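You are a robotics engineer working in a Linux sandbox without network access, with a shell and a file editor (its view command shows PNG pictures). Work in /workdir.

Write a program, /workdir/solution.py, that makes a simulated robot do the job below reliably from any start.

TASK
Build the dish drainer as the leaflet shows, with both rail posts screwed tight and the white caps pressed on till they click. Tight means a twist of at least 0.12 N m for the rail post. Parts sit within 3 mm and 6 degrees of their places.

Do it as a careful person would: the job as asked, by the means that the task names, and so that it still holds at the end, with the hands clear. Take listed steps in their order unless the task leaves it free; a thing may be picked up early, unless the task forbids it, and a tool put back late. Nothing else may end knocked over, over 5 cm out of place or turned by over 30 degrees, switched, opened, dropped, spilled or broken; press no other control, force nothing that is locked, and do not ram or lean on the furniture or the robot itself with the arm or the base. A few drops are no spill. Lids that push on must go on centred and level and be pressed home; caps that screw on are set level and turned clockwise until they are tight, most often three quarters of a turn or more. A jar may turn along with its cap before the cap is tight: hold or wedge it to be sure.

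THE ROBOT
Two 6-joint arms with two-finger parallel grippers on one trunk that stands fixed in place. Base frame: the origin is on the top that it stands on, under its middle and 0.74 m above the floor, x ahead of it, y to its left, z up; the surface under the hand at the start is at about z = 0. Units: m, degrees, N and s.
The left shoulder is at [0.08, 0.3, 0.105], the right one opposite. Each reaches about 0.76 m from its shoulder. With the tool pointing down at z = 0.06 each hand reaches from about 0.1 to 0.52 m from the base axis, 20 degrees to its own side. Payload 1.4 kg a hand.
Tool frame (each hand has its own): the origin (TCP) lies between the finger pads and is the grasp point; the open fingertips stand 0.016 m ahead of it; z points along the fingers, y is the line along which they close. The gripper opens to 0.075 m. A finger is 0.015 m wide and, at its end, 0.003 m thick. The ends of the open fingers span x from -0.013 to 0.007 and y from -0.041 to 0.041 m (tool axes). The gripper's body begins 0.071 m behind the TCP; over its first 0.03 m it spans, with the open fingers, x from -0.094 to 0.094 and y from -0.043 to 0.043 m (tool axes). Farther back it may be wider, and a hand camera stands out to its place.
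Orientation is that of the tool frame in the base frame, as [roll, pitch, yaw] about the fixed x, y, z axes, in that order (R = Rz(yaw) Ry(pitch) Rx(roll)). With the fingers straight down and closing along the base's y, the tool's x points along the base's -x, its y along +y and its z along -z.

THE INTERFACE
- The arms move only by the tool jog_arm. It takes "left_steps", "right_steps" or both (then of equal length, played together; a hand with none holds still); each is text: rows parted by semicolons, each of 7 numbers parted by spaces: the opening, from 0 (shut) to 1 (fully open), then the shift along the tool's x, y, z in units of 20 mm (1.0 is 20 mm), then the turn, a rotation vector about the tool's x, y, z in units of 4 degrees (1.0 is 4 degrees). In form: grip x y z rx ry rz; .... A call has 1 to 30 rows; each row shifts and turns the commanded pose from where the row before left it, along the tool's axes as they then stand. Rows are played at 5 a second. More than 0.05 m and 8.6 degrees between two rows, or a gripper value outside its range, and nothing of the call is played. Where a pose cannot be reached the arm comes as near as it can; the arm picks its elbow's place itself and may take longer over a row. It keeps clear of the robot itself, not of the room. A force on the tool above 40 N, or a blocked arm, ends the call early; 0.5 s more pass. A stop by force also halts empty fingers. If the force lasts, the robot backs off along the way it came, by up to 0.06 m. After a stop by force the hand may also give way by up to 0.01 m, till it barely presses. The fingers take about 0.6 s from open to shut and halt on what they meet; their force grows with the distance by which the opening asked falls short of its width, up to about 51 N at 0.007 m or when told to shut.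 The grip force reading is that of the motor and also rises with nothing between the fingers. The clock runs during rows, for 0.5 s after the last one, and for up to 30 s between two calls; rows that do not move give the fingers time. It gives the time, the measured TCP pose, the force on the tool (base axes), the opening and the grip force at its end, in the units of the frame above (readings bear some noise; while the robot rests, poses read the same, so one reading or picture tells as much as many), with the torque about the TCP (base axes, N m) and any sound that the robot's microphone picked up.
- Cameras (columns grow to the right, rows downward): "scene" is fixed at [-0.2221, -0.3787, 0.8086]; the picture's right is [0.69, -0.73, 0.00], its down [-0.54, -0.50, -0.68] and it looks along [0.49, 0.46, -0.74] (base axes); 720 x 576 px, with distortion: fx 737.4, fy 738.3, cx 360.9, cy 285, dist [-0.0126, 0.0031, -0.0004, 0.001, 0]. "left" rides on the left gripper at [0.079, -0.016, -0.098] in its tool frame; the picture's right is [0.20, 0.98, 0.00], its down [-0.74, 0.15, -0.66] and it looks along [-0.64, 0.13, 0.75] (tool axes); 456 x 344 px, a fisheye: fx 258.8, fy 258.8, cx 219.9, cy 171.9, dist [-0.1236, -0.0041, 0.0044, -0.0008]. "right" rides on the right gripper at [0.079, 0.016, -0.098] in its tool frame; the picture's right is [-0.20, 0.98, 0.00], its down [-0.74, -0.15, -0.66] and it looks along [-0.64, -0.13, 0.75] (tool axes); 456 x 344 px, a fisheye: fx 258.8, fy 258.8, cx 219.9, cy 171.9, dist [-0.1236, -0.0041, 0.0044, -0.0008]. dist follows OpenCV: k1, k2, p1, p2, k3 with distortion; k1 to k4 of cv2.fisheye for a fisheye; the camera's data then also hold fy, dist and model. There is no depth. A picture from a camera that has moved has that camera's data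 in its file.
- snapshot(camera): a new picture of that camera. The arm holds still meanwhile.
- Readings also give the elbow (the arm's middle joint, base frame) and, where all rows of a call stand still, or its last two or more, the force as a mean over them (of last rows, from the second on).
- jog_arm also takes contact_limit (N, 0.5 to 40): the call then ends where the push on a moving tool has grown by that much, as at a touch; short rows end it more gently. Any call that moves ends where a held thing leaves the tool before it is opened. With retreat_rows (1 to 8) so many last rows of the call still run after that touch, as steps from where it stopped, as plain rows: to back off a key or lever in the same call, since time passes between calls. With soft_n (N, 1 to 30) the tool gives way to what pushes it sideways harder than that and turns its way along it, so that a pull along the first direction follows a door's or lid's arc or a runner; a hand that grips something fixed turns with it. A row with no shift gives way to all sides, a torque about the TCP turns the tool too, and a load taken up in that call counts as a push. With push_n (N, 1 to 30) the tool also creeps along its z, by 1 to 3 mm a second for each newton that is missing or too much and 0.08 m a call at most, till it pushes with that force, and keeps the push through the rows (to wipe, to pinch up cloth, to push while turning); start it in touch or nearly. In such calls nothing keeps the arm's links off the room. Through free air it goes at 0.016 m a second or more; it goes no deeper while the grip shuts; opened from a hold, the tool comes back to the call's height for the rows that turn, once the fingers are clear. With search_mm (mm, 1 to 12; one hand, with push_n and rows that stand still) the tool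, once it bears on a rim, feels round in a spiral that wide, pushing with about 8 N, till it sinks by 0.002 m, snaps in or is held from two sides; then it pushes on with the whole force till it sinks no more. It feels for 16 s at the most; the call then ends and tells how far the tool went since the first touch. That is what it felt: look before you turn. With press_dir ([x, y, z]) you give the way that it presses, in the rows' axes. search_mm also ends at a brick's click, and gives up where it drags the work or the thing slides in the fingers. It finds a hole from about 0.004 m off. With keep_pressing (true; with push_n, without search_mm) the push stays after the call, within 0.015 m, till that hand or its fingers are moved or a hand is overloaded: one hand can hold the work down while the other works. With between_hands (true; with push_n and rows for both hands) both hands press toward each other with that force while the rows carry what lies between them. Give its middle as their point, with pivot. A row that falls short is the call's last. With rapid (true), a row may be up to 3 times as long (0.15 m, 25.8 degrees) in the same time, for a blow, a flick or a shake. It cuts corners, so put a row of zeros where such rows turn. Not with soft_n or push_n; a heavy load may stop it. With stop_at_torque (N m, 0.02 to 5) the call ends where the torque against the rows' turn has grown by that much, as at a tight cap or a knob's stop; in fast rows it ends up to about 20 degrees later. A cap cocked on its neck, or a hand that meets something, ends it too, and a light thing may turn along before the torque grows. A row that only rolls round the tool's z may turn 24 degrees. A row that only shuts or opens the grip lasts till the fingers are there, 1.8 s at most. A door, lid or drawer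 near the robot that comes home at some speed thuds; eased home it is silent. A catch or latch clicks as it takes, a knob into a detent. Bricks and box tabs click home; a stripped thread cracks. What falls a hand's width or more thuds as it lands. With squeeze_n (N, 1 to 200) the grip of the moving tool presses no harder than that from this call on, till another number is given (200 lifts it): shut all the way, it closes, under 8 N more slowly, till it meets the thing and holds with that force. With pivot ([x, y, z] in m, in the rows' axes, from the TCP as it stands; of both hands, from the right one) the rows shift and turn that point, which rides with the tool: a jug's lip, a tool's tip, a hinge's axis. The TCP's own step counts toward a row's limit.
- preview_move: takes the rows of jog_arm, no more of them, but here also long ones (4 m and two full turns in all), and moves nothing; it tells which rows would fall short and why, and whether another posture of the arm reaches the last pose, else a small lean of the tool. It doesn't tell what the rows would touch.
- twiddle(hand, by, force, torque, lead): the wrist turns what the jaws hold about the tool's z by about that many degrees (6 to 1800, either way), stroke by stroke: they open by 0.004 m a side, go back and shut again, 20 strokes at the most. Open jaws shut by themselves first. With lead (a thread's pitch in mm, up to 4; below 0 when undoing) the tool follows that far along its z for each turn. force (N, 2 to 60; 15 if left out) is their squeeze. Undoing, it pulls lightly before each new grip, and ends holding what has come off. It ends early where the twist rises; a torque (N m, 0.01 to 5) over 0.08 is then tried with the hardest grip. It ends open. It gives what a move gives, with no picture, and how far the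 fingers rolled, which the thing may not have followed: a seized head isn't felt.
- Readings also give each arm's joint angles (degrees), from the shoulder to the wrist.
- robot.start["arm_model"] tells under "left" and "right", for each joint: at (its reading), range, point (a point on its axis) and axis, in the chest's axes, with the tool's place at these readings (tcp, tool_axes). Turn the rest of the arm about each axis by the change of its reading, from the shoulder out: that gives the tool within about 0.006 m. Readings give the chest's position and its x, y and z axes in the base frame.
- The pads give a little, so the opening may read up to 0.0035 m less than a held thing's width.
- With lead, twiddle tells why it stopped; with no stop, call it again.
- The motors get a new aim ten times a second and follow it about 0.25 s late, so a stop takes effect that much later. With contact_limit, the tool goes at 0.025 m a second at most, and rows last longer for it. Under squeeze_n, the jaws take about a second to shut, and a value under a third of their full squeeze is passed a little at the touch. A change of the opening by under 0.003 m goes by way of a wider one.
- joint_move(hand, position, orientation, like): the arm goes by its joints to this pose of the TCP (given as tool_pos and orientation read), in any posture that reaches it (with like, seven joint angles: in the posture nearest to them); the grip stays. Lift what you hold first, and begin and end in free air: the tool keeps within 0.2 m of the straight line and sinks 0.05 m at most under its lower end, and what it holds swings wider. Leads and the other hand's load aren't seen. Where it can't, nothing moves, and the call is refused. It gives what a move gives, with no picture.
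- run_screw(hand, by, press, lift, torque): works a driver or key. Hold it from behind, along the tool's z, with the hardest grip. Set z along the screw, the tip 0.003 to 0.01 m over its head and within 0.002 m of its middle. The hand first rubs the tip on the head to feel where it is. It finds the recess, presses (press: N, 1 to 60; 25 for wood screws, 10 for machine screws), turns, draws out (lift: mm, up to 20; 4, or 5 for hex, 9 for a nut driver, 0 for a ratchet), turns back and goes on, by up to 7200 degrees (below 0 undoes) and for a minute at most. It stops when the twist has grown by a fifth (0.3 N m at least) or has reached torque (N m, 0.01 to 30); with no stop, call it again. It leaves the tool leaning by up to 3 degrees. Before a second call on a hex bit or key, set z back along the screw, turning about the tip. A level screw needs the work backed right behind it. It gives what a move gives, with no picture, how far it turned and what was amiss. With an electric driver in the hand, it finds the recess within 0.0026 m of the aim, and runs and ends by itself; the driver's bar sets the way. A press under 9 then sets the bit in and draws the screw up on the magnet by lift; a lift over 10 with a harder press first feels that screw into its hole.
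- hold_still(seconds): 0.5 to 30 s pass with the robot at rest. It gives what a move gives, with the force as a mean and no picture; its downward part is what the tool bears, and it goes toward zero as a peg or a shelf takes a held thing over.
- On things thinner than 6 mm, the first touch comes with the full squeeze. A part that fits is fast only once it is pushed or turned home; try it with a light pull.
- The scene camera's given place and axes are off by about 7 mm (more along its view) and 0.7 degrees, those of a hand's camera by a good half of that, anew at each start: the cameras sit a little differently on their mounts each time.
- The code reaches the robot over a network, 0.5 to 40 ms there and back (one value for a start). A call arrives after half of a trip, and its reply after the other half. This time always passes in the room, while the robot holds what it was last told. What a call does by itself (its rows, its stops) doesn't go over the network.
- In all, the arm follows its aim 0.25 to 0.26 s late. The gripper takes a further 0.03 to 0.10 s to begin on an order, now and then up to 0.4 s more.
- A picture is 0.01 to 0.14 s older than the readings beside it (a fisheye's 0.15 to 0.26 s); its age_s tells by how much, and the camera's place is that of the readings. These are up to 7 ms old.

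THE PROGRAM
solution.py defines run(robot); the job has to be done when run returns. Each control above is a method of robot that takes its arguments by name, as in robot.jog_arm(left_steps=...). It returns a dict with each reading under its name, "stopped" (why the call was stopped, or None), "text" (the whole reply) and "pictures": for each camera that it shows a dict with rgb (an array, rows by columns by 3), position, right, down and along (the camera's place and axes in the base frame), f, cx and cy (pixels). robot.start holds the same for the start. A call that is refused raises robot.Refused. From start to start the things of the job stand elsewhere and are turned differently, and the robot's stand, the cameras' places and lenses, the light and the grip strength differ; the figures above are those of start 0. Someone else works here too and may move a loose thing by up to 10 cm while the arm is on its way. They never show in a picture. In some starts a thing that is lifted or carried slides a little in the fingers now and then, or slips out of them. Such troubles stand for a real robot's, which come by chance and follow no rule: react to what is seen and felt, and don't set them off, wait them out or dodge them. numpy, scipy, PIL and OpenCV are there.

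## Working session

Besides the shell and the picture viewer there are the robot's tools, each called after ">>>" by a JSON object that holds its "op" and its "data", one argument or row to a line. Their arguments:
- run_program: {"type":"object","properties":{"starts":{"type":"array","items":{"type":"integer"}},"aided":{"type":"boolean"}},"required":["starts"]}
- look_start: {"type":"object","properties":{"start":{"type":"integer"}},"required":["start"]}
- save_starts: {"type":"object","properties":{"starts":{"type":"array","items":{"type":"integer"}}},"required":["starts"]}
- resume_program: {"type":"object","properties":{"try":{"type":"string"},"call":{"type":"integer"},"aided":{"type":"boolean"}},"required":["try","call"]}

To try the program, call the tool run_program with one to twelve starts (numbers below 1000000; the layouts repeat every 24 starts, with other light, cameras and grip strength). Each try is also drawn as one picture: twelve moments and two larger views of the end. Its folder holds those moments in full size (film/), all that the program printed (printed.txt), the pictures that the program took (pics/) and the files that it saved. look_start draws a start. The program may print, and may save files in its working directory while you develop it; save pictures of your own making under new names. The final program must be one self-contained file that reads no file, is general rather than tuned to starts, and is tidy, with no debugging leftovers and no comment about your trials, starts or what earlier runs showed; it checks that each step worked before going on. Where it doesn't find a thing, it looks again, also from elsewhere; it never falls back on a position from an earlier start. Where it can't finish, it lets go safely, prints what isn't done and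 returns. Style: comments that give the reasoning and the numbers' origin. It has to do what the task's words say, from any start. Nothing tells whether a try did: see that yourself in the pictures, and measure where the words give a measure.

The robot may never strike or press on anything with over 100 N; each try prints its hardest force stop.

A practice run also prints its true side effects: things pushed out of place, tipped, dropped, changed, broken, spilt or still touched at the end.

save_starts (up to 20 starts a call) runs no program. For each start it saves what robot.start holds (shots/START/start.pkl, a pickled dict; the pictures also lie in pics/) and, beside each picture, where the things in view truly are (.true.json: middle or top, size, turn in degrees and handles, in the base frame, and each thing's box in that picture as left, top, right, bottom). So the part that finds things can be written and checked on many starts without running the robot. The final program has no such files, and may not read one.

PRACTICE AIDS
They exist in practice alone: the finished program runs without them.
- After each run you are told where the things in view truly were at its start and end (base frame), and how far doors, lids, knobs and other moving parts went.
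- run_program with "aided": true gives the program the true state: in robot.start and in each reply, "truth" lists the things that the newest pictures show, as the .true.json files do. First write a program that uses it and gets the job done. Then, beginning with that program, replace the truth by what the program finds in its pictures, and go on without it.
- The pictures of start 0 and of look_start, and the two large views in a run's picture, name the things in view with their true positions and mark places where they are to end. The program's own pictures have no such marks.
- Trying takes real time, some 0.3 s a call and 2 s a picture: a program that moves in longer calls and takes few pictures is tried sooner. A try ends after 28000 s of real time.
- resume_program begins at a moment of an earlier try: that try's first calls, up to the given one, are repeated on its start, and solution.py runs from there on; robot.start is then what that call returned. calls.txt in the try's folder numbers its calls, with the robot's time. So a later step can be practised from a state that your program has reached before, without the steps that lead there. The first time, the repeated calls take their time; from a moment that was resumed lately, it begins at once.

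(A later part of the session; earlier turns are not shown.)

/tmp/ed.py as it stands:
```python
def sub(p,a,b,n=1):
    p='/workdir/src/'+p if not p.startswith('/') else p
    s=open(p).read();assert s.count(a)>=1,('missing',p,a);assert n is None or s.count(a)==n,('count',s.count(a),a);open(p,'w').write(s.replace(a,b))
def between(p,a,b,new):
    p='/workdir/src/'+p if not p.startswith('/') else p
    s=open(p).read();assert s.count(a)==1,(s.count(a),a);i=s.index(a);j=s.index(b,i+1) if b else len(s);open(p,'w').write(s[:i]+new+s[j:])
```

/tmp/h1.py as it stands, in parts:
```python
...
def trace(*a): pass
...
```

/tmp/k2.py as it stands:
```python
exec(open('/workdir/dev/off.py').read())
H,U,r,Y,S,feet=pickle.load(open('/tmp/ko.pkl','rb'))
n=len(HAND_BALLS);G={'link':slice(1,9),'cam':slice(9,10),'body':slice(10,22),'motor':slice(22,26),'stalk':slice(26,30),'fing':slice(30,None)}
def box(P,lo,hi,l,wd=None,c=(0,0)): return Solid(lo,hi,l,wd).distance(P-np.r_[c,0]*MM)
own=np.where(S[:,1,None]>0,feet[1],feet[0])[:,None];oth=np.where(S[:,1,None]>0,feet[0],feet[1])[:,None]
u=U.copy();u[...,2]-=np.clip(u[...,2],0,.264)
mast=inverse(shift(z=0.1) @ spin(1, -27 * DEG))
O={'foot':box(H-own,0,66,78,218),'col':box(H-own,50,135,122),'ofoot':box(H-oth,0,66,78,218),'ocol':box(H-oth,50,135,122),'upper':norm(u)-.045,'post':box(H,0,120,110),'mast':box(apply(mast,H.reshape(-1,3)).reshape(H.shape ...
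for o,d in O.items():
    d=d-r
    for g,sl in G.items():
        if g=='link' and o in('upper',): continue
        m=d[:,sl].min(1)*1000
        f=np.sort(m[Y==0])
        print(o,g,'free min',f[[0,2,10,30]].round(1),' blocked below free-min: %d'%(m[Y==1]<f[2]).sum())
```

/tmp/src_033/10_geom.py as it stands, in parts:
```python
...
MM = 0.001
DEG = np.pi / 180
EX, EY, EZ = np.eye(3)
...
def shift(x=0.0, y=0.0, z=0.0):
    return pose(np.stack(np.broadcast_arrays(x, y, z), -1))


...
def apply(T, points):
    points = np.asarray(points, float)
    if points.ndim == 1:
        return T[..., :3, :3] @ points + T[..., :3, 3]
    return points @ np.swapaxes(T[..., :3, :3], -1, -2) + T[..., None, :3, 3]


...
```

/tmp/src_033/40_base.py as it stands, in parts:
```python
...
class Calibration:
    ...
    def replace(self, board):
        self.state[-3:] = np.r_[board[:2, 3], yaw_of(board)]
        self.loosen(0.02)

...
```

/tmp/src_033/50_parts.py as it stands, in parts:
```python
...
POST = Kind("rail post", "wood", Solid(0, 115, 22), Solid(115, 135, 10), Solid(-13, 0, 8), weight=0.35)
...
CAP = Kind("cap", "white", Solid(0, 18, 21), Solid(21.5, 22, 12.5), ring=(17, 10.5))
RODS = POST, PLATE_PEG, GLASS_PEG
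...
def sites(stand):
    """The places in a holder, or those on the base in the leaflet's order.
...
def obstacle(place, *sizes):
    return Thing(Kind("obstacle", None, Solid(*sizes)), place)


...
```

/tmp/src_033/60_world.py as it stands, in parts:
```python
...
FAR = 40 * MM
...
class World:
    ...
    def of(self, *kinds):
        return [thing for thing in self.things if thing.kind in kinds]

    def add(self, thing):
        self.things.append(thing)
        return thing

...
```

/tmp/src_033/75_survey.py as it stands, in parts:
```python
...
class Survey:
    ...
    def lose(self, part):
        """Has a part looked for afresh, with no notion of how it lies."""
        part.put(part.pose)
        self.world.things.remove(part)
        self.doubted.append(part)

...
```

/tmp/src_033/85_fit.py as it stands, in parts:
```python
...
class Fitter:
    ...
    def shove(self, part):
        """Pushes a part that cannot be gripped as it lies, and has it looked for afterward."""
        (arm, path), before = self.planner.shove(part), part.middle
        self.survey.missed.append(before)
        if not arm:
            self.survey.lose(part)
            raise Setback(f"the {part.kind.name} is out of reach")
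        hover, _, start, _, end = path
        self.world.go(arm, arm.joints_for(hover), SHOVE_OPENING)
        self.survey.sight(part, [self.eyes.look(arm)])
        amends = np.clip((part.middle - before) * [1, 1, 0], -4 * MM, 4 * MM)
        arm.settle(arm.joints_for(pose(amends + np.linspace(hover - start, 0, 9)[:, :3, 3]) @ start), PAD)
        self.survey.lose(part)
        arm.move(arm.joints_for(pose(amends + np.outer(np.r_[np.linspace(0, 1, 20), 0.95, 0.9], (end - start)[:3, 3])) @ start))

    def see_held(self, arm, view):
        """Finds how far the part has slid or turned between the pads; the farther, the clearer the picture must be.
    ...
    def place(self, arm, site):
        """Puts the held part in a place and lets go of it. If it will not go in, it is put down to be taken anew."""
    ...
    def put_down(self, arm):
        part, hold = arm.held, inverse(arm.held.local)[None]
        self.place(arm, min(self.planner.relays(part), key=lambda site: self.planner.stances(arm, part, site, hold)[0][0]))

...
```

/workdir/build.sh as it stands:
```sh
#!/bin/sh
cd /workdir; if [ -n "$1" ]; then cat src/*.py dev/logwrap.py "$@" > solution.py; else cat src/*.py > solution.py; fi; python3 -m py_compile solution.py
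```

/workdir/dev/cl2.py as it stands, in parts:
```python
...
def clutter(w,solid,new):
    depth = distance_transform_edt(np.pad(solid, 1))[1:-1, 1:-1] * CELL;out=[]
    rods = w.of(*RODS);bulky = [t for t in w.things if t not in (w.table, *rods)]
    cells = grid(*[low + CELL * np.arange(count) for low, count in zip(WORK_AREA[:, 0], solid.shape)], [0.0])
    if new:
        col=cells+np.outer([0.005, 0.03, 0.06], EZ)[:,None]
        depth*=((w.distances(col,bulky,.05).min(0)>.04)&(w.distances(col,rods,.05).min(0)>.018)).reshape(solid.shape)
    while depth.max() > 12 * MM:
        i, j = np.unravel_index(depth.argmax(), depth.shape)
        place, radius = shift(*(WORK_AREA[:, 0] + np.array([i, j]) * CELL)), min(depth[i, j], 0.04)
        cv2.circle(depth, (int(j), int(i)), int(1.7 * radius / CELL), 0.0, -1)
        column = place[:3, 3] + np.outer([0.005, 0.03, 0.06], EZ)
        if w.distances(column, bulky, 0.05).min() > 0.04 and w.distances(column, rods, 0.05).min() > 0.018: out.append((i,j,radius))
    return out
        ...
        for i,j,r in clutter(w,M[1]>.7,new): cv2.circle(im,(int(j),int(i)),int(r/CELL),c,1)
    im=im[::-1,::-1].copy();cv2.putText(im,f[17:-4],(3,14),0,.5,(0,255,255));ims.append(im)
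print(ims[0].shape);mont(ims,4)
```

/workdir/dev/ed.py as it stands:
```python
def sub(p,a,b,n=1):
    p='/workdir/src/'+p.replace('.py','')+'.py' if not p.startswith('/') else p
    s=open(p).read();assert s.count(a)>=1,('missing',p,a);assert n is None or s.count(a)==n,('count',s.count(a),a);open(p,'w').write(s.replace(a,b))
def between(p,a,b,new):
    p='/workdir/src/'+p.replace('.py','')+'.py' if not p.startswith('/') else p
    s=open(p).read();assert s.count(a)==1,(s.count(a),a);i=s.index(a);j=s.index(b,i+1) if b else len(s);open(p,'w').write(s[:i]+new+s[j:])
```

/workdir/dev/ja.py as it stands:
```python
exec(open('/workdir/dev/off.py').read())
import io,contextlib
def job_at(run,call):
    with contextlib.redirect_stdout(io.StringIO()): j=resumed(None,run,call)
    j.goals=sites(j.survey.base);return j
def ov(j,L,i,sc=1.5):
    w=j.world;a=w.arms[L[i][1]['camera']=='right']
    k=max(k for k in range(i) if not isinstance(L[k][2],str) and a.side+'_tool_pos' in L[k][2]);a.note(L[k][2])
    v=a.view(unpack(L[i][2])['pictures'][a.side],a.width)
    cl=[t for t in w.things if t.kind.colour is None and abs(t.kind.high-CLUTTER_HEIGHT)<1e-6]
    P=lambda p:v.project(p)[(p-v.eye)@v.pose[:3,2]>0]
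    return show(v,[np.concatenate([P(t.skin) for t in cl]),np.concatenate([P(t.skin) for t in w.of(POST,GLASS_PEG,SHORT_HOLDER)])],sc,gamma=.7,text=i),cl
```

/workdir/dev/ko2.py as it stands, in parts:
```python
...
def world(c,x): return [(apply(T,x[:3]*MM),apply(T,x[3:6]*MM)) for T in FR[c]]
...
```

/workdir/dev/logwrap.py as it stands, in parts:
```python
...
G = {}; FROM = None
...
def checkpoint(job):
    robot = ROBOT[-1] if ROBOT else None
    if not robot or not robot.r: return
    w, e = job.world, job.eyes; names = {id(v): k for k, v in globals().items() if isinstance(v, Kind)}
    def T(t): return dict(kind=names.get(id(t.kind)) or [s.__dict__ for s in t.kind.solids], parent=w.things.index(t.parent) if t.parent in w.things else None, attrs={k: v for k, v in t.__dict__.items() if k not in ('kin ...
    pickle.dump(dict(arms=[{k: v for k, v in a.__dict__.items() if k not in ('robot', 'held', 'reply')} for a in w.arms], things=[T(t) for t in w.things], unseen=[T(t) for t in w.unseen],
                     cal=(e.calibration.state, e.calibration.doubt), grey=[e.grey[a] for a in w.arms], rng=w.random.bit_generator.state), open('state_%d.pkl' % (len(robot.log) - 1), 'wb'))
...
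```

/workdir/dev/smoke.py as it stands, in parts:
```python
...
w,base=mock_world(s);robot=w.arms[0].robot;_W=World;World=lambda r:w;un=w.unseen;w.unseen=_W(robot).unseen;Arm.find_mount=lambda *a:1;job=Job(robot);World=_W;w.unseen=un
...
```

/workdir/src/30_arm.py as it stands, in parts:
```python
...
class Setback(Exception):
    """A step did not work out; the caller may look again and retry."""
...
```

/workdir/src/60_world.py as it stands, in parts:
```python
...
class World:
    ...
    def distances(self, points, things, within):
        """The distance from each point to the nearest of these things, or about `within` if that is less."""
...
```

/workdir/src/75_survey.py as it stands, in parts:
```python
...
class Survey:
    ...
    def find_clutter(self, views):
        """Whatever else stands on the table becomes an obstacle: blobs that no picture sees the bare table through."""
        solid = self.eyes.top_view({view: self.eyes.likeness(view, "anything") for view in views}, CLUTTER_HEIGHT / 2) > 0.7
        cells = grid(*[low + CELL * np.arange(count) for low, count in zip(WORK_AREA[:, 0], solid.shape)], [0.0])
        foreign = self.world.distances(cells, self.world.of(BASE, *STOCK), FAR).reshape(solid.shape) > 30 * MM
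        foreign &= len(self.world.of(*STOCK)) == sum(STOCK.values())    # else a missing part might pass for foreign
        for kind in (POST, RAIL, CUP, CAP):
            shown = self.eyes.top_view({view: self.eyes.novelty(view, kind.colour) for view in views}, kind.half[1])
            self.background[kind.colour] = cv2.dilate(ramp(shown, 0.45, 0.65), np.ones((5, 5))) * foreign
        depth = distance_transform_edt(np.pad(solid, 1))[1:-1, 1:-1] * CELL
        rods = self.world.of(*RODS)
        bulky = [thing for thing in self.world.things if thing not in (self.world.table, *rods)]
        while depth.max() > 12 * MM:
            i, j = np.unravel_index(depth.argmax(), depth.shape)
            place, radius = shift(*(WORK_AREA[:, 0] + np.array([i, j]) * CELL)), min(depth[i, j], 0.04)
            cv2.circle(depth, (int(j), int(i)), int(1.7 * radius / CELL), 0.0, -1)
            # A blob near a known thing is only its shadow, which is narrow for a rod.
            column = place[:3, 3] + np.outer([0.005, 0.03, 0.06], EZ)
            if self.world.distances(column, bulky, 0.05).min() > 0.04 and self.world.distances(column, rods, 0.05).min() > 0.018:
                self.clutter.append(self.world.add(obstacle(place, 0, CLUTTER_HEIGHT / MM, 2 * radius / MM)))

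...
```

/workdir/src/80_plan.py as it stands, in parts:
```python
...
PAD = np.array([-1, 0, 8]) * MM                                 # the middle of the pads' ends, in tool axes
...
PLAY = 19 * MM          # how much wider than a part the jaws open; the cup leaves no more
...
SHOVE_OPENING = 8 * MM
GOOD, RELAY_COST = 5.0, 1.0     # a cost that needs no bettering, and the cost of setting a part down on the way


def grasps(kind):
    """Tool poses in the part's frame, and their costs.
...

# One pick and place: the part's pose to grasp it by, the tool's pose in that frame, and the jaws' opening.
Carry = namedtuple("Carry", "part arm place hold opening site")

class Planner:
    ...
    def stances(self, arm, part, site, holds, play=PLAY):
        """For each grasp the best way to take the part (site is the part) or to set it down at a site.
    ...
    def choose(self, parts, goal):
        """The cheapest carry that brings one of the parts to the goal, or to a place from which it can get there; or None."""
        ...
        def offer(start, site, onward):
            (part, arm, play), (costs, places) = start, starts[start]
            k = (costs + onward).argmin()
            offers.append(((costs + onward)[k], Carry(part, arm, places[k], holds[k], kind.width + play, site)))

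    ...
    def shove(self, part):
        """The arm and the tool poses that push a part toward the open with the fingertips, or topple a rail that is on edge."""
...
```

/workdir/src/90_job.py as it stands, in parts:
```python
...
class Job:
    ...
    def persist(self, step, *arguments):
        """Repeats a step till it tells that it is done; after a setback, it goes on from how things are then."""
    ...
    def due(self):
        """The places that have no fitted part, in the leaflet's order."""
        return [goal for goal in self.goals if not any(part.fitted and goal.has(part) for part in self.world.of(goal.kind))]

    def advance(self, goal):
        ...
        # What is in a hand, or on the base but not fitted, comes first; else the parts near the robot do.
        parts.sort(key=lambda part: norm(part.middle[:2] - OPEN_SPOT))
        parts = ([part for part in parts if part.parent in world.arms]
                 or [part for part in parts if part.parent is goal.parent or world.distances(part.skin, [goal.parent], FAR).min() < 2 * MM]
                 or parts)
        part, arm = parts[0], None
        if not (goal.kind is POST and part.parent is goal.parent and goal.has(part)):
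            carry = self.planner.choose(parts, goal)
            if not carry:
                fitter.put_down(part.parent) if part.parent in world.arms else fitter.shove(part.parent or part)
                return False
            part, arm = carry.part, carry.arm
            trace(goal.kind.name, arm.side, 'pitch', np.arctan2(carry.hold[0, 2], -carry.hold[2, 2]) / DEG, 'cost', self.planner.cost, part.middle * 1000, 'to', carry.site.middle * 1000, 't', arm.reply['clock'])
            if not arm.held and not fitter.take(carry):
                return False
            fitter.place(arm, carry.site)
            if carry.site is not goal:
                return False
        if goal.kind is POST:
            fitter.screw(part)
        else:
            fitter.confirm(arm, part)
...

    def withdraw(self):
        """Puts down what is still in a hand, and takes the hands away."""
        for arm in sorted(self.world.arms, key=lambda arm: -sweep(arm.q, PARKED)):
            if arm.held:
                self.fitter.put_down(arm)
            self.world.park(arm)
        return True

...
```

View /workdir/v/m.png

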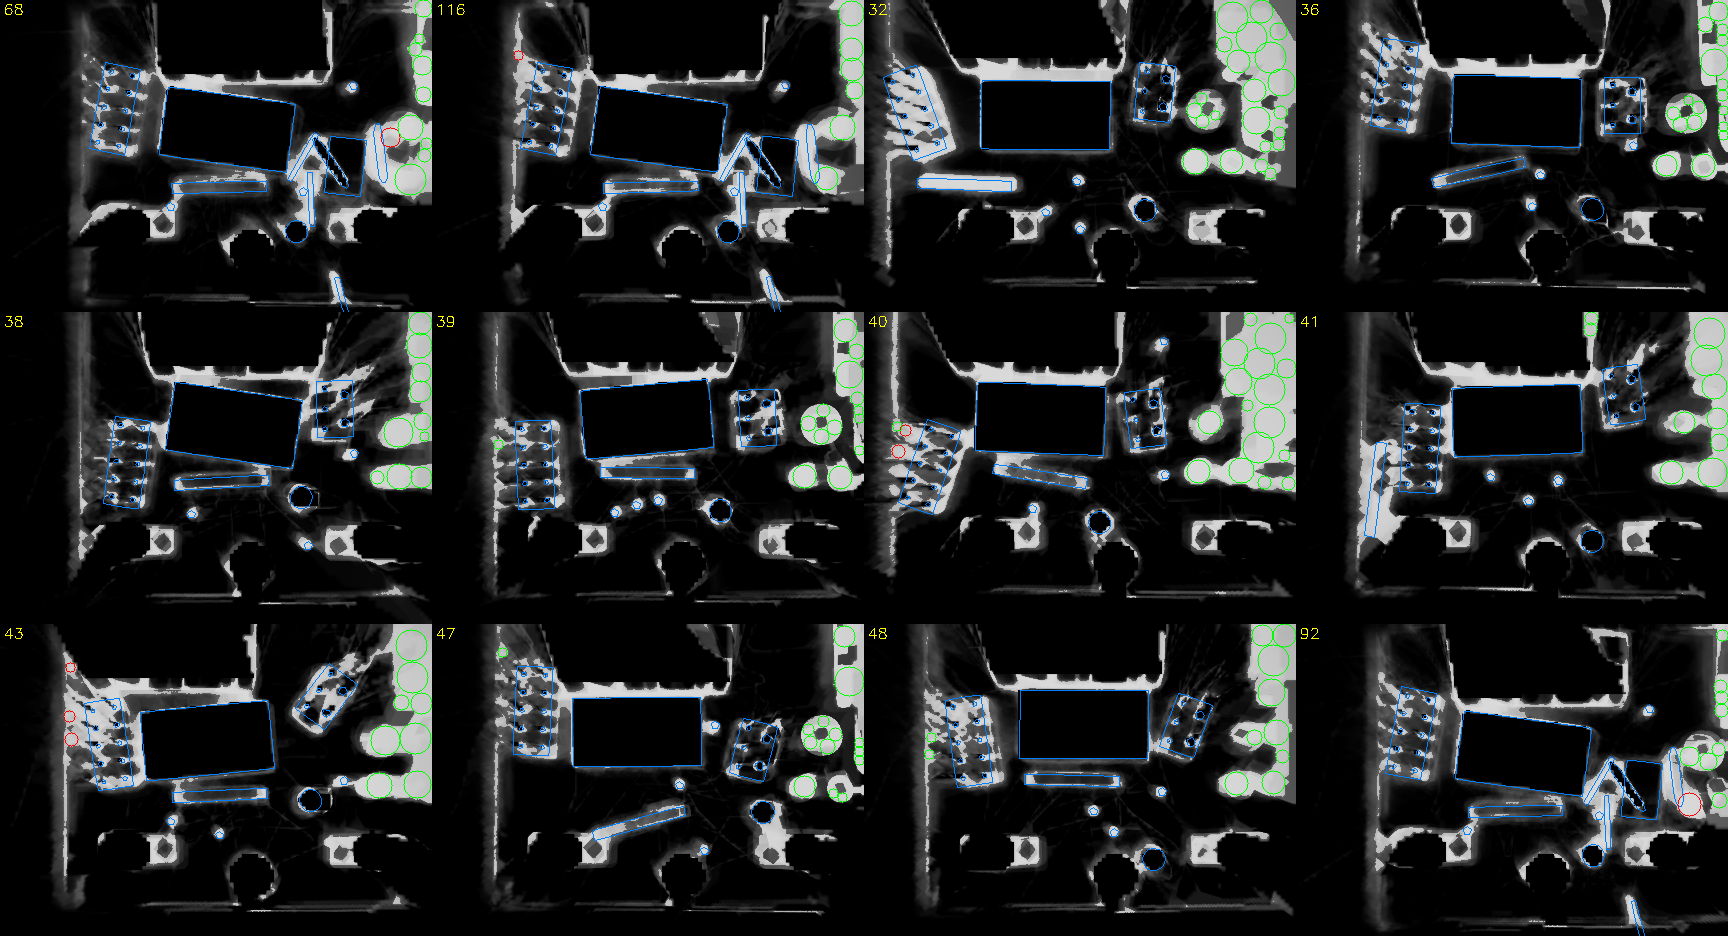

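```bash
cd /workdir && python3 - <<'E'
s=open('dev/cl2.py').read()
s=s.replace("((w.distances(col,bulky,.05).min(0)>.04)&(w.distances(col,rods,.05).min(0)>.018))","(w.distances(cells+.01*EZ,rods,.05)>.018)")
s=s.replace("    im=im[::-1,::-1].copy()","    print(f[17:-4],[(i,j,round(r*1000)) for i,j,r in set(clutter(w,M[1]>.7,1))-set(clutter(w,M[1]>.7,0))])\n    im=im[::-1,::-1].copy()")
open('dev/cl2.py','w').write(s)
exec(open('dev/ed.py').read())
sub('75_survey','''        rods = self.world.of(*RODS)
        bulky = [thing for thing in self.world.things if thing not in (self.world.table, *rods)]
''','''        # A blob near a known thing is only its shadow, which is narrow for a rod.
        depth *= self.world.distances(cells + 10 * MM * EZ, self.world.of(*RODS), FAR).reshape(solid.shape) > 18 * MM
        bulky = [thing for thing in self.world.things if thing is not self.world.table and thing.kind not in RODS]
''')
sub('75_survey','''            # A blob near a known thing is only its shadow, which is narrow for a rod.
            column = place[:3, 3] + np.outer([0.005, 0.03, 0.06], EZ)
            if self.world.distances(column, bulky, 0.05).min() > 0.04 and self.world.distances(column, rods, 0.05).min() > 0.018:
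''','''            if self.world.distances(place[:3, 3] + np.outer([0.005, 0.03, 0.06], EZ), bulky, 0.05).min() > 0.04:
''')
E
python3 dev/cl2.py 0 23 | sed 's/np.int64//g' | tr '\n' ' '
cat > /tmp/c4.py <<'E'
exec(open('/workdir/dev/ja.py').read())
def tell(j,parts,g):
    t=time.time();c=j.planner.choose(parts,g)
    print('  ',None if not c else (c.arm.side,round(np.arctan2(c.hold[0,2],-c.hold[2,2])/DEG),apply(c.hold,PAD)*1000,round(j.planner.cost,1),c.opening,c.site is g),round(time.time()-t,1));return c
j=job_at('033_start92',221);w=j.world;w.add(obstacle(shift(.18,-.358),0,60,60))
post=[p for p in w.of(POST) if not p.fitted];c=tell(j,post,j.due()[0])
t=time.time();j.planner.shove(post[0]);print(time.time()-t)
for run,call in(('033_start116',854),('033_start92',963)):
    j=job_at(run,call);w=j.world;caps=[p for p in w.of(CAP) if not p.fitted];tell(j,caps,j.due()[0])
    t=time.time();j.planner.shove(caps[0]);print(time.time()-t)
E
python3 /tmp/c4.py
```

```text
25 [] 26 [] 27 [] 28 [] 30 [] 31 [] 33 [] 34 [] 35 [] 37 [] 5 [] 68 [((174), (41), 25)] 116 [((132), (37), 31)] 32 [] 36 [] 38 [] 39 [] 40 [] 41 [] 43 [] 47 [] 48 [] 92 [((131), (38), 31)] (312, 432, 3)    None 0.3
[221] shove rail post 10 right 2.30 [ 229.47 -351.69   23.61] [ 244.47 -325.7    23.61] [ 0.    0.17 -0.98]
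0.2544128894805908
   None 0.9
[854] shove cap 59 right -1.74 [129.   218.91  21.28] [111.08 163.75  21.28] [-0.64  0.49 -0.59]
1.830601453781128
   None 0.9
[963] shove cap 55 left -0.70 [129.88 221.95  21.42] [100.88 171.72  21.42] [ 0.   -0.34 -0.94]
1.8400893211364746/workdir/src/80_plan.py:88: RuntimeWarning: invalid value encountered in multiply
  cost[able] += failures * (2 + cost[able] / 2)
```

```bash
cd /workdir && python3 - <<'E'
exec(open('dev/ed.py').read())
sub('80_plan','cost[able] += failures * (2 + cost[able] / 2)','cost[able] = cost[able] * (1 + failures / 2) + 2 * failures')
E
python3 /tmp/c4.py; sed -n '/^\[249\]/,/^\[292\]/p' runs/033_start92/out.txt | cut -c1-150
```

```text
   ('right', 74, array([ 0.,  0., 82.]), np.float64(29.8), np.float64(0.032), False) 2.9
[221] shove rail post 10 right 2.30 [ 229.47 -351.69   23.61] [ 244.47 -325.7    23.61] [ 0.    0.17 -0.98]
0.2448577880859375
   ('left', -6, array([ 4.5,  0. , 10. ]), np.float64(16.0), np.float64(0.04), False) 5.4
[854] shove cap 59 right -1.74 [129.   218.91  21.28] [111.08 163.75  21.28] [-0.64  0.49 -0.59]
1.8541374206542969
   ('left', -6, array([ 4.5,  0. , 10. ]), np.float64(15.4), np.float64(0.04), False) 5.3
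[963] shove cap 55 left -0.70 [129.88 221.95  21.42] [100.88 171.72  21.42] [ 0.   -0.34 -0.94]
1.7635841369628906
[249]   base 54 64 4.92 [-0.19  0.49] -0.01
[249]   held 0.62 [-7.82 19.79  0.13] [  0.     0.04 -10.3 ]
[249]   offer side -1 (-5, 0) give [-6.68 -0.71 13.21] [3.7  9.17] lever 104.47 K [1.64 0.04 0.91]
[250]       settle 0 [-4.42 -6.98 -9.57] [ 0.28 -0.09 -0.15  2.56 -0.42 -0.31]
[251]       settle 1 [1.5  0.67 1.63] [ 0.08  0.02 -0.   -0.38 -0.26  0.25]
[252]       settle 2 [0.38 0.09 0.13] [ 0.13  0.05  0.01 -0.11 -0.21  0.17]
[253]     end [-6.12 -0.49 -1.88] [12.28 -0.05] [0.28 0.88 2.4 ]
[254]     end [ 7.57  1.48 -8.06] [11.01 -0.02] [-3.87 -0.41  6.7 ]
[255]     end [ -0.58   1.48 -11.91] [ 0.07 -0.05] [-0.48 -1.12  9.1 ]
[256]   pressed 6.00 [2.72 3.16 1.84] [-0.31 -0.7 ] [0.2 0.1 2.7] False
[264] rail post right pitch 26.00 cost 2.53 [247.62  46.58  85.5 ] to [364.92 -10.13  85.5 ] t 520.90
[268]   base 151 151 3.19 [ 1.57 -0.63] -0.43
[268]   sight rail post 0.50 [252.17  41.87  84.69] [ 3.32 -4.08] [-0.21 -0.44]
[269]       settle 0 [ 1.64 -0.82 -0.4 ] [-0.24  0.04  0.04 -0.06 -0.03  0.11]
[270]       settle 1 [ 0.43 -0.11 -0.5 ] [-0.03  0.04  0.06 -0.08 -0.08  0.01]
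[271]   at [1.48 0.09 1.61] tips 86.41 [1.1 3.8 1.8]
[272]   gripped 0.00 30.40
[272] SETBACK
Setback: the rail post is not between the fingers.
[273] locate rail post [252.17  41.87  84.69]
[288]   base 167 167 7.04 [-0.15  0.45] 0.20
[288]   base 222 225 0.97 [-0.07  0.05] -0.03
[288]   base 206 210 7.41 [-0.54 -0.23] -0.01
[288]   base 174 178 10.11 [ 0.08 -0.  ] 0.07
[288]   base 166 166 1.93 [0.03 0.15] 0.03
[288]   base 222 225 0.68 [0.   0.03] -0.02
[288]   base 206 210 5.39 [-0.13 -0.16] -0.03
[288]   base 174 178 6.93 [ 0.03 -0.01] 0.02
[288]   sight rail post 0.48 [251.12  41.08  84.69] [-0.28 -0.73] [-0.33 -0.56]
[288]   fallen 0.24 0.75 0 0 [-151.49  187.28   11.07] [0.01 1.   0.  ]
[288]   fallen 0.29 0.66 0.01 0 [-131.8   188.47   31.71] [-0.04 -1.   -0.03]
[288]   fallen 0.23 0.25 0.01 0 [-135.    116.73   28.21] [-0.01  1.   -0.02]
[288]   fallen 0.50 0.62 0.03 0 [282.79  86.53  38.99] [0.62 0.78 0.  ]
[288]   fallen 0.31 0.66 0.03 0 [-128.91  188.41   34.69] [-0.04 -1.   -0.03]
[288]   darker [-0.87  0.8 ]
[292] rail post left pitch -54.00 cost 8.85 [282.79  86.53  38.99] to [271.   204.83  85.5 ] t 566.70
```

```bash
cd /workdir && python3 - <<'E'
exec(open('dev/ed.py').read())
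sub('80_plan','''# One pick and place: the part's pose to grasp it by, the tool's pose in that frame, and the jaws' opening.
Carry = namedtuple("Carry", "part arm place hold opening site")''','''# One pick and place: the part's pose to grasp it by, the tool's pose in that frame, the jaws' opening, the pick's cost.
Carry = namedtuple("Carry", "part arm place hold opening cost site")''')
sub('80_plan','kind.width + play, site)))','kind.width + play, costs[k], site)))')
sub('80_plan','''GOOD, RELAY_COST = 5.0, 1.0     # a cost that needs no bettering, and the cost of setting a part down on the way
''','''GOOD, RELAY_COST = 5.0, 1.0     # a cost that needs no bettering, and the cost of setting a part down on the way
CRAMPED = 11.0                  # the cost of a pick that has no millimetre to spare
''')
sub('90_job','''            if not carry:
                fitter.put_down(part.parent) if part.parent in world.arms else fitter.shove(part.parent or part)
                return False
''','''            if not carry:
                self.rearrange(part)
                return False
            if carry.cost > CRAMPED and len(self.planner.shunned) > 1 and not carry.part.parent and fitter.shove(carry.part):
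                return False
''')
sub('90_job','''    def withdraw(self):''','''    def rearrange(self, part):
        """Changes how a part is held or where it lies, since no carry suits it."""
        thing = part.parent or part
        if thing in self.world.arms:
            self.fitter.put_down(thing)
        elif not self.fitter.shove(thing):
            self.survey.lose(part)
            raise Setback(f"the {part.kind.name} is out of reach")

    def withdraw(self):''')
sub('85_fit','''and has it looked for afterward."""''','''and has it looked for afterward; tells False if it cannot."""''')
sub('85_fit','''        if not arm:
            self.survey.lose(part)
            raise Setback(f"the {part.kind.name} is out of reach")
''','''        if not arm:
            return False
''')
sub('85_fit','''(end - start)[:3, 3])) @ start))
''','''(end - start)[:3, 3])) @ start))
        return True
''')
E
grep -n "def shove" -A16 src/85_fit.py
```

```text
60:    def shove(self, part):
61-        """Pushes a part that cannot be gripped as it lies, and has it looked for afterward; tells False if it cannot."""
62-        (arm, path), before = self.planner.shove(part), part.middle
63-        self.survey.missed.append(before)
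64-        if not arm:
65-            return False
66-        hover, _, start, _, end = path
67-        self.world.go(arm, arm.joints_for(hover), SHOVE_OPENING)
68-        self.survey.sight(part, [self.eyes.look(arm)])
69-        amends = np.clip((part.middle - before) * [1, 1, 0], -4 * MM, 4 * MM)
70-        arm.settle(arm.joints_for(pose(amends + np.linspace(hover - start, 0, 9)[:, :3, 3]) @ start), PAD)
71-        self.survey.lose(part)
72-        arm.move(arm.joints_for(pose(amends + np.outer(np.r_[np.linspace(0, 1, 20), 0.95, 0.9], (end - start)[:3, 3])) @ start))
73-        return True
74-
75-    def see_held(self, arm, view):
76-        """Finds how far the part has slid or turned between the pads; the farther, the clearer the picture must be.
```

```bash
cd /workdir && cat > dev/k3.py <<'E'


# take the most awkward caps and lying posts only
SHOVE = False
def main(robot):
    job = G['j'] = Job(robot); job.persist(job.survey.first_look); w = job.world; job.goals = sites(job.survey.base); checkpoint(job)
    class Done(Exception): pass
    _place = job.fitter.place
    def place(arm, site):
        job.fitter.place = _place; job.fitter.put_down(arm); job.fitter.place = place; raise Done
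    job.fitter.place = place
    for kind in (CAP, POST):
        holds = grasps(kind)[0]
        def strain(p): return min(job.planner.stances(a, p, p, holds[:35], PLAY)[0].min() for a in w.arms)
        parts = sorted([p for p in w.of(kind) if not p.parent], key=strain)
        if not parts: continue
        for p in w.of(kind): p.fitted = p is not parts[-1]
        goal = [g for g in sites(job.survey.base) if g.kind is kind][-1]; job.goals = [goal]; trace('TEST', kind.name, parts[-1].middle * 1000, strain(parts[-1]))
        if SHOVE: job.persist(job.fitter.shove, parts[-1])
        try: trace('RESULT', job.persist(job.advance, goal))
        except Done: trace('RESULT taken')
    job.persist(job.withdraw)
E
./build.sh dev/k2.py && (python3 dev/smoke.py 13 0.05 & python3 dev/smoke.py 9 0.2; wait) | cut -c1-600; ./build.sh dev/k3.py
```

```text
[] 1338.9999999999977 712 29.164316415786743 Counter()
[] 1977.1999999999935 1078 38.081801414489746 Counter({'Setback: the base does not show where it was.': 3, 'Setback: the cutlery cup is not between the fingers.': 1, 'Setback: the plate peg does not go into its place.': 1, 'Setback: the cap has not clicked.': 1})
```

>>> {"op": "run_program", "data": {
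  "starts": [92,116,68,44,13,5],
  "aided": true
}}

```text
start 92: the program ran to its end; ended at 377 s after 161 calls; force stops 0; side effects: none; picture: runs/038_start92/film.png
truly, at the start (base frame, m): drainer base middle [0.302, 0.064, 0.014], turned -97.0 degrees; plate peg middle [0.267, 0.387, 0.054], turned -100.0 degrees; plate peg middle [0.311, 0.379, 0.054], turned -100.0 degrees; plate peg middle [0.355, 0.371, 0.054], turned -100.0 degrees; plate peg middle [0.4, 0.362, 0.054], turned -100.0 degrees; plate peg middle [0.444, 0.354, 0.054], turned -100.0 degrees; plate peg middle [0.257, 0.334, 0.054], turned -100.0 degrees; plate peg middle [0.301, 0.326, 0.054], turned -100.0 degrees; plate peg middle [0.346, 0.317, 0.054], turned -100.0 degrees; plate peg middle [0.39, 0.309, 0.054], turned -100.0 degrees; plate peg middle [0.434, 0.301, 0.054], turned -100.0 degrees; glass peg middle [-0.13, -0.231, 0.006], turned 104.0 degrees; glass peg middle [0.13, -0.148, 0.006], turned -87.0 degrees; glass peg middle [0.236, -0.127, 0.006], turned 60.0 degrees; cloth rail middle [0.158, 0.083, 0.008], turned -88.0 degrees; cutlery cup middle [0.049, -0.112, 0.05], turned -7.0 degrees
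truly, at the end (base frame, m): drainer base middle [0.302, 0.064, 0.014], turned -97.0 degrees; plate peg middle [0.267, 0.387, 0.054], turned -100.0 degrees; plate peg middle [0.311, 0.379, 0.054], turned -100.0 degrees; plate peg middle [0.355, 0.371, 0.054], turned -100.0 degrees; plate peg middle [0.4, 0.362, 0.054], turned -100.0 degrees; plate peg middle [0.444, 0.354, 0.054], turned -100.0 degrees; plate peg middle [0.257, 0.334, 0.054], turned -100.0 degrees; plate peg middle [0.301, 0.326, 0.054], turned -100.0 degrees; plate peg middle [0.346, 0.317, 0.054], turned -100.0 degrees; plate peg middle [0.39, 0.309, 0.054], turned -100.0 degrees; plate peg middle [0.434, 0.301, 0.054], turned -100.0 degrees; glass peg middle [-0.13, -0.231, 0.006], turned 104.0 degrees; glass peg middle [0.13, -0.148, 0.006], turned -87.0 degrees; glass peg middle [0.236, -0.127, 0.006], turned 60.0 degrees; cloth rail middle [0.158, 0.083, 0.008], turned -88.0 degrees; cutlery cup middle [0.049, -0.112, 0.05], turned -7.0 degrees

start 116: the program ran to its end; ended at 249 s after 108 calls; force stops 0; side effects: none; picture: runs/038_start116/film.png
truly, at the start (base frame, m): drainer base middle [0.302, 0.064, 0.014], turned -97.0 degrees; plate peg middle [0.267, 0.387, 0.054], turned -100.0 degrees; plate peg middle [0.311, 0.379, 0.054], turned -100.0 degrees; plate peg middle [0.355, 0.371, 0.054], turned -100.0 degrees; plate peg middle [0.4, 0.362, 0.054], turned -100.0 degrees; plate peg middle [0.444, 0.354, 0.054], turned -100.0 degrees; plate peg middle [0.257, 0.334, 0.054], turned -100.0 degrees; plate peg middle [0.301, 0.326, 0.054], turned -100.0 degrees; plate peg middle [0.346, 0.317, 0.054], turned -100.0 degrees; plate peg middle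 [0.39, 0.309, 0.054], turned -100.0 degrees; plate peg middle [0.434, 0.301, 0.054], turned -100.0 degrees; glass peg middle [-0.13, -0.231, 0.006], turned 104.0 degrees; glass peg middle [0.13, -0.148, 0.006], turned -87.0 degrees; glass peg middle [0.236, -0.127, 0.006], turned 60.0 degrees; cloth rail middle [0.158, 0.083, 0.008], turned -88.0 degrees; cutlery cup middle [0.049, -0.112, 0.05], turned -7.0 degrees
truly, at the end (base frame, m): drainer base middle [0.302, 0.064, 0.014], turned -97.0 degrees; plate peg middle [0.267, 0.387, 0.054], turned -100.0 degrees; plate peg middle [0.311, 0.379, 0.054], turned -100.0 degrees; plate peg middle [0.355, 0.371, 0.054], turned -100.0 degrees; plate peg middle [0.4, 0.362, 0.054], turned -100.0 degrees; plate peg middle [0.444, 0.354, 0.054], turned -100.0 degrees; plate peg middle [0.257, 0.334, 0.054], turned -100.0 degrees; plate peg middle [0.301, 0.326, 0.054], turned -100.0 degrees; plate peg middle [0.346, 0.317, 0.054], turned -100.0 degrees; plate peg middle [0.39, 0.309, 0.054], turned -100.0 degrees; plate peg middle [0.434, 0.301, 0.054], turned -100.0 degrees; glass peg middle [-0.13, -0.231, 0.006], turned 104.0 degrees; glass peg middle [0.13, -0.148, 0.006], turned -87.0 degrees; glass peg middle [0.236, -0.127, 0.006], turned 60.0 degrees; cloth rail middle [0.158, 0.083, 0.008], turned -88.0 degrees; cutlery cup middle [0.049, -0.112, 0.05], turned -7.0 degrees

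start 68: the program ran to its end; ended at 315 s after 138 calls; force stops 0; side effects: none; picture: runs/038_start68/film.png
truly, at the start (base frame, m): drainer base middle [0.302, 0.064, 0.014], turned -97.0 degrees; plate peg middle [0.267, 0.387, 0.054], turned -100.0 degrees; plate peg middle [0.311, 0.379, 0.054], turned -100.0 degrees; plate peg middle [0.355, 0.371, 0.054], turned -100.0 degrees; plate peg middle [0.4, 0.362, 0.054], turned -100.0 degrees; plate peg middle [0.444, 0.354, 0.054], turned -100.0 degrees; plate peg middle [0.257, 0.334, 0.054], turned -100.0 degrees; plate peg middle [0.301, 0.326, 0.054], turned -100.0 degrees; plate peg middle [0.346, 0.317, 0.054], turned -100.0 degrees; plate peg middle [0.39, 0.309, 0.054], turned -100.0 degrees; plate peg middle [0.434, 0.301, 0.054], turned -100.0 degrees; glass peg middle [-0.13, -0.231, 0.006], turned 104.0 degrees; glass peg middle [0.13, -0.148, 0.006], turned -87.0 degrees; glass peg middle [0.236, -0.127, 0.006], turned 60.0 degrees; cloth rail middle [0.158, 0.083, 0.008], turned -88.0 degrees; cutlery cup middle [0.049, -0.112, 0.05], turned -7.0 degrees
truly, at the end (base frame, m): drainer base middle [0.301, 0.062, 0.014], turned -97.0 degrees; plate peg middle [0.267, 0.387, 0.054], turned -100.0 degrees; plate peg middle [0.311, 0.379, 0.054], turned -100.0 degrees; plate peg middle [0.355, 0.371, 0.054], turned -100.0 degrees; plate peg middle [0.4, 0.362, 0.054], turned -100.0 degrees; plate peg middle [0.444, 0.354, 0.054], turned -100.0 degrees; plate peg middle [0.257, 0.334, 0.054], turned -100.0 degrees; plate peg middle [0.301, 0.326, 0.054], turned -100.0 degrees; plate peg middle [0.346, 0.317, 0.054], turned -100.0 degrees; plate peg middle [0.39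, 0.309, 0.054], turned -100.0 degrees; plate peg middle [0.434, 0.301, 0.054], turned -100.0 degrees; glass peg middle [-0.13, -0.231, 0.006], turned 104.0 degrees; glass peg middle [0.13, -0.148, 0.006], turned -87.0 degrees; glass peg middle [0.236, -0.127, 0.006], turned 60.0 degrees; cloth rail middle [0.158, 0.083, 0.008], turned -88.0 degrees; cutlery cup middle [0.049, -0.112, 0.05], turned -7.0 degrees

start 44: the program ran to its end; ended at 337 s after 141 calls; force stops 0; side effects: du coarse was pushed out of place; picture: runs/038_start44/film.png
truly, at the start (base frame, m): drainer base middle [0.302, 0.064, 0.014], turned -97.0 degrees; plate peg middle [0.267, 0.387, 0.054], turned -100.0 degrees; plate peg middle [0.311, 0.379, 0.054], turned -100.0 degrees; plate peg middle [0.355, 0.371, 0.054], turned -100.0 degrees; plate peg middle [0.4, 0.362, 0.054], turned -100.0 degrees; plate peg middle [0.444, 0.354, 0.054], turned -100.0 degrees; plate peg middle [0.257, 0.334, 0.054], turned -100.0 degrees; plate peg middle [0.301, 0.326, 0.054], turned -100.0 degrees; plate peg middle [0.346, 0.317, 0.054], turned -100.0 degrees; plate peg middle [0.39, 0.309, 0.054], turned -100.0 degrees; plate peg middle [0.434, 0.301, 0.054], turned -100.0 degrees; glass peg middle [-0.13, -0.231, 0.006], turned 104.0 degrees; glass peg middle [0.13, -0.148, 0.006], turned -87.0 degrees; glass peg middle [0.236, -0.127, 0.006], turned 60.0 degrees; cloth rail middle [0.158, 0.083, 0.008], turned -88.0 degrees; cutlery cup middle [0.049, -0.112, 0.05], turned -7.0 degrees
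truly, at the end (base frame, m): drainer base middle [0.302, 0.064, 0.014], turned -97.0 degrees; plate peg middle [0.267, 0.387, 0.054], turned -100.0 degrees; plate peg middle [0.311, 0.379, 0.054], turned -100.0 degrees; plate peg middle [0.355, 0.371, 0.054], turned -100.0 degrees; plate peg middle [0.4, 0.362, 0.054], turned -100.0 degrees; plate peg middle [0.444, 0.354, 0.054], turned -100.0 degrees; plate peg middle [0.257, 0.334, 0.054], turned -100.0 degrees; plate peg middle [0.301, 0.326, 0.054], turned -100.0 degrees; plate peg middle [0.346, 0.317, 0.054], turned -100.0 degrees; plate peg middle [0.39, 0.309, 0.054], turned -100.0 degrees; plate peg middle [0.434, 0.301, 0.054], turned -100.0 degrees; glass peg middle [-0.13, -0.231, 0.006], turned 104.0 degrees; glass peg middle [0.13, -0.148, 0.006], turned -87.0 degrees; glass peg middle [0.236, -0.127, 0.006], turned 60.0 degrees; cloth rail middle [0.158, 0.083, 0.008], turned -88.0 degrees; cutlery cup middle [0.049, -0.112, 0.05], turned -7.0 degrees

start 13: the program ran to its end; ended at 174 s after 78 calls; force stops 0; side effects: none; picture: runs/038_start13/film.png
truly, at the start (base frame, m): drainer base middle [0.317, 0.069, 0.014], turned 90.0 degrees; plate peg middle [0.208, 0.341, 0.054], turned -90.0 degrees; plate peg middle [0.253, 0.341, 0.054], turned -90.0 degrees; plate peg middle [0.298, 0.341, 0.054], turned -90.0 degrees; plate peg middle [0.343, 0.342, 0.054], turned -90.0 degrees; plate peg middle [0.388, 0.342, 0.054], turned -90.0 degrees; plate peg middle [0.208, 0.287, 0.054], turned -90.0 degrees; plate peg middle [0.253, 0.287, 0.054], turned -90.0 degrees; plate peg middle [0.298, 0.287, 0.054], turned -90.0 degrees; plate peg middle [0.343,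 0.288, 0.054], turned -90.0 degrees; plate peg middle [0.388, 0.288, 0.054], turned -90.0 degrees; glass peg middle [0.278, -0.169, 0.074], turned -96.0 degrees; glass peg middle [0.327, -0.174, 0.074], turned -96.0 degrees; glass peg middle [0.377, -0.179, 0.074], turned -96.0 degrees; cloth rail middle [0.076, 0.153, 0.008], turned 159.0 degrees; cutlery cup middle [0.146, -0.014, 0.05], turned 62.0 degrees
truly, at the end (base frame, m): drainer base middle [0.317, 0.069, 0.014], turned 90.0 degrees; plate peg middle [0.208, 0.341, 0.054], turned -90.0 degrees; plate peg middle [0.253, 0.341, 0.054], turned -90.0 degrees; plate peg middle [0.298, 0.341, 0.054], turned -90.0 degrees; plate peg middle [0.343, 0.342, 0.054], turned -90.0 degrees; plate peg middle [0.388, 0.342, 0.054], turned -90.0 degrees; plate peg middle [0.208, 0.287, 0.054], turned -90.0 degrees; plate peg middle [0.253, 0.287, 0.054], turned -90.0 degrees; plate peg middle [0.298, 0.287, 0.054], turned -90.0 degrees; plate peg middle [0.343, 0.288, 0.054], turned -90.0 degrees; plate peg middle [0.388, 0.288, 0.054], turned -90.0 degrees; glass peg middle [0.278, -0.169, 0.074], turned -96.0 degrees; glass peg middle [0.327, -0.174, 0.074], turned -96.0 degrees; glass peg middle [0.377, -0.179, 0.074], turned -96.0 degrees; cloth rail middle [0.076, 0.153, 0.008], turned 159.0 degrees; cutlery cup middle [0.146, -0.014, 0.05], turned 62.0 degrees

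start 5: the program ran to its end; ended at 246 s after 116 calls; force stops 0; side effects: none; picture: runs/038_start5/film.png
truly, at the start (base frame, m): drainer base middle [0.381, 0.094, 0.014], turned -88.0 degrees; plate peg middle [0.287, 0.418, 0.054], turned -99.0 degrees; plate peg middle [0.332, 0.412, 0.054], turned -99.0 degrees; plate peg middle [0.376, 0.405, 0.054], turned -99.0 degrees; plate peg middle [0.421, 0.398, 0.054], turned -99.0 degrees; plate peg middle [0.465, 0.392, 0.054], turned -99.0 degrees; plate peg middle [0.279, 0.365, 0.054], turned -99.0 degrees; plate peg middle [0.324, 0.358, 0.054], turned -99.0 degrees; plate peg middle [0.368, 0.352, 0.054], turned -99.0 degrees; plate peg middle [0.413, 0.345, 0.054], turned -99.0 degrees; plate peg middle [0.457, 0.338, 0.054], turned -99.0 degrees; glass peg middle [0.275, -0.143, 0.074], turned -86.0 degrees; glass peg middle [0.325, -0.14, 0.074], turned -86.0 degrees; glass peg middle [0.375, -0.137, 0.074], turned -86.0 degrees; cloth rail middle [0.232, 0.147, 0.008], turned -82.0 degrees; cutlery cup middle [0.131, -0.02, 0.05], turned -81.0 degrees
truly, at the end (base frame, m): drainer base middle [0.381, 0.094, 0.014], turned -88.0 degrees; plate peg middle [0.287, 0.418, 0.054], turned -99.0 degrees; plate peg middle [0.279, 0.365, 0.054], turned -99.0 degrees; glass peg middle [0.275, -0.143, 0.074], turned -86.0 degrees; glass peg middle [0.325, -0.14, 0.074], turned -86.0 degrees; glass peg middle [0.375, -0.137, 0.074], turned -86.0 degrees; cloth rail middle [0.232, 0.147, 0.008], turned -82.0 degrees; cutlery cup middle [0.131, -0.02, 0.05], turned -81.0 degrees; peg cap middle [0.199, -0.174, 0.011], turned -131.0 degrees; peg cap middle [0.249, -0.02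, 0.011], turned -21.0 degrees; rail post middle [0.293, -0.192, 0.084], turned -86.0 degrees; rail post middle [0.363, -0.188, 0.084], turned -86.0 degrees
```

```bash
cd /workdir && for d in runs/038_*; do echo $d; grep "TEST\|RESULT\|Setback\|pitch\|shove\|  at \|Error\|held" $d/out.txt | cut -c1-130; done
```

```text
runs/038_start116
[65] TEST cap [111.57 203.4    9.03] inf
[65] cap right pitch 34.00 cost 16.75 [111.57 203.4    9.03] to [228.46 -57.71 142.  ] t 128.20
Setback: the right arm was held up (out of reach).
[70] cap right pitch 34.00 cost 19.93 [109.07 202.11   9.77] to [228.46 -57.71 142.  ] t 165.20
[76]   at [2.85 1.99 3.75] tips 3.66 [2.1 6.8 2.8]
[81]   held 0.28 [-0.05  2.28  0.01] [ 0.   -0.    0.01]
[83] RESULT taken
[83] TEST rail post [ 243.2  -321.13   11.02] inf
[83] rail post right pitch 66.00 cost 24.99 [ 243.2  -321.13   11.02] to [247.62  45.65  85.5 ] t 195.50
[92]   at [-2.84  5.89  5.56] tips 11.24 [2.2 1.8 9.9]
[97]   held 0.67 [-2.07  6.49  0.19] [ 0.    0.12 -2.81]
[106] RESULT taken
runs/038_start13
[61] TEST cap [ 24.56 -76.42   8.99] 6.82
[61] cap left pitch -22.00 cost 7.09 [ 24.56 -76.42   8.99] to [296.73 131.73 142.  ] t 89.00
[67]   at [-0.21  0.88  0.41] tips 1.55 [ 1.8 -0.6  4.2]
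[73]   held 0.69 [0.18 1.06 0.01] [-0.   -0.    0.01]
[75] RESULT taken
runs/038_start44
[102] TEST cap [112.37 203.36   9.02] inf
[102] cap left pitch -22.00 cost 17.12 [112.37 203.36   9.02] to [228.26 -57.95 142.  ] t 223.50
[108]   at [-1.13 -1.07  4.84] tips 6.40 [ 2.8 -1.  10.4]
[113]   held 0.62 [0.21 0.72 0.01] [-0.  0. -0.]
[115] RESULT taken
[115] TEST rail post [ 242.92 -320.13   10.97] inf
[115] rail post right pitch 74.00 cost 34.46 [ 242.92 -320.13   10.97] to [247.57  45.38  85.5 ] t 218.00
[125]   at [-1.03  5.43  4.95] tips 10.10 [ 2.1  0.5 10.9]
[130]   held 0.70 [-0.98  0.86 -0.43] [-0.   -0.14  0.99]
[139] RESULT taken
runs/038_start5
[61] TEST cap [ 134.27 -233.44    9.03] 3.45
[61] cap left pitch 42.00 cost 3.97 [ 134.27 -233.44    9.03] to [315.05  25.77 142.  ] t 98.30
[66] cap left pitch 42.00 cost 7.78 [ 129.73 -241.69    9.48] to [315.05  25.77 142.  ] t 146.20
Setback: the cap does not show where it was.
[85] cap left pitch 42.00 cost 3.84 [ 136.04 -235.12    9.52] to [315.05  25.77 142.  ] t 178.40
Setback: the left arm was held up (out of reach).
[92] cap left pitch 42.00 cost 4.44 [ 136.04 -235.12    9.52] to [315.05  25.77 142.  ] t 202.20
Setback: the left arm was held up (out of reach).
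[98] cap left pitch 42.00 cost 8.21 [ 131.76 -241.02    9.87] to [315.05  25.77 142.  ] t 209.80
[107]   at [6.05 2.71 6.29] tips 8.29 [-0.2  1.2  6.8]
[112]   held 0.53 [5.96 1.15 0.  ] [-0.  0. -0.]
[114] RESULT taken
runs/038_start68
[100] TEST cap [112.09 202.06   9.15] inf
[100] cap left pitch -22.00 cost 12.36 [112.09 202.06   9.15] to [228.56 -59.31 142.  ] t 206.50
[105]   at [1.43 0.65 1.53] tips 1.99 [ 1.7 -1.9  7.2]
[110]   held 0.41 [0.19 1.17 0.01] [-0.   -0.01  0.  ]
[112] RESULT taken
[112] TEST rail post [ 243.52 -323.3    10.96] 1.91
[112] rail post right pitch 58.00 cost 7.45 [ 243.52 -323.3    10.96] to [365.26 -12.63  85.5 ] t 202.40
[122]   at [-2.1   0.54  5.64] tips 7.52 [4.3 0.6 9.2]
[127]   held 0.61 [ 1.06 -0.6  -0.48] [-0.01 -0.16 -0.09]
[136] RESULT taken
runs/038_start92
[100] TEST cap [111.97 202.5    9.05] inf
[100] cap right pitch 34.00 cost 12.41 [111.97 202.5    9.05] to [229.07 -58.53 142.  ] t 204.40
Setback: the right arm was held up (out of reach).
Setback: the cap is out of reach.
[121] cap left pitch -22.00 cost 12.61 [113.05 203.59   9.01] to [229.07 -58.53 142.  ] t 244.50
[130]   at [1.82 0.62 1.11] tips 1.46 [ 2.4 -1.2  8.1]
[135]   held 0.80 [0.01 1.49 0.01] [-0.    0.   -0.02]
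[137] RESULT taken
[137] TEST rail post [ 244.09 -321.28   10.99] inf
[137] rail post right pitch 74.00 cost 26.34 [ 244.09 -321.28   10.99] to [248.13  44.85  85.5 ] t 294.40
[147]   at [0.26 4.   7.18] tips 10.79 [ 3.3  3.1 12.3]
[152]   held 0.50 [-2.41  2.58  0.31] [ 0.    0.11 -0.88]
[159] RESULT taken
```

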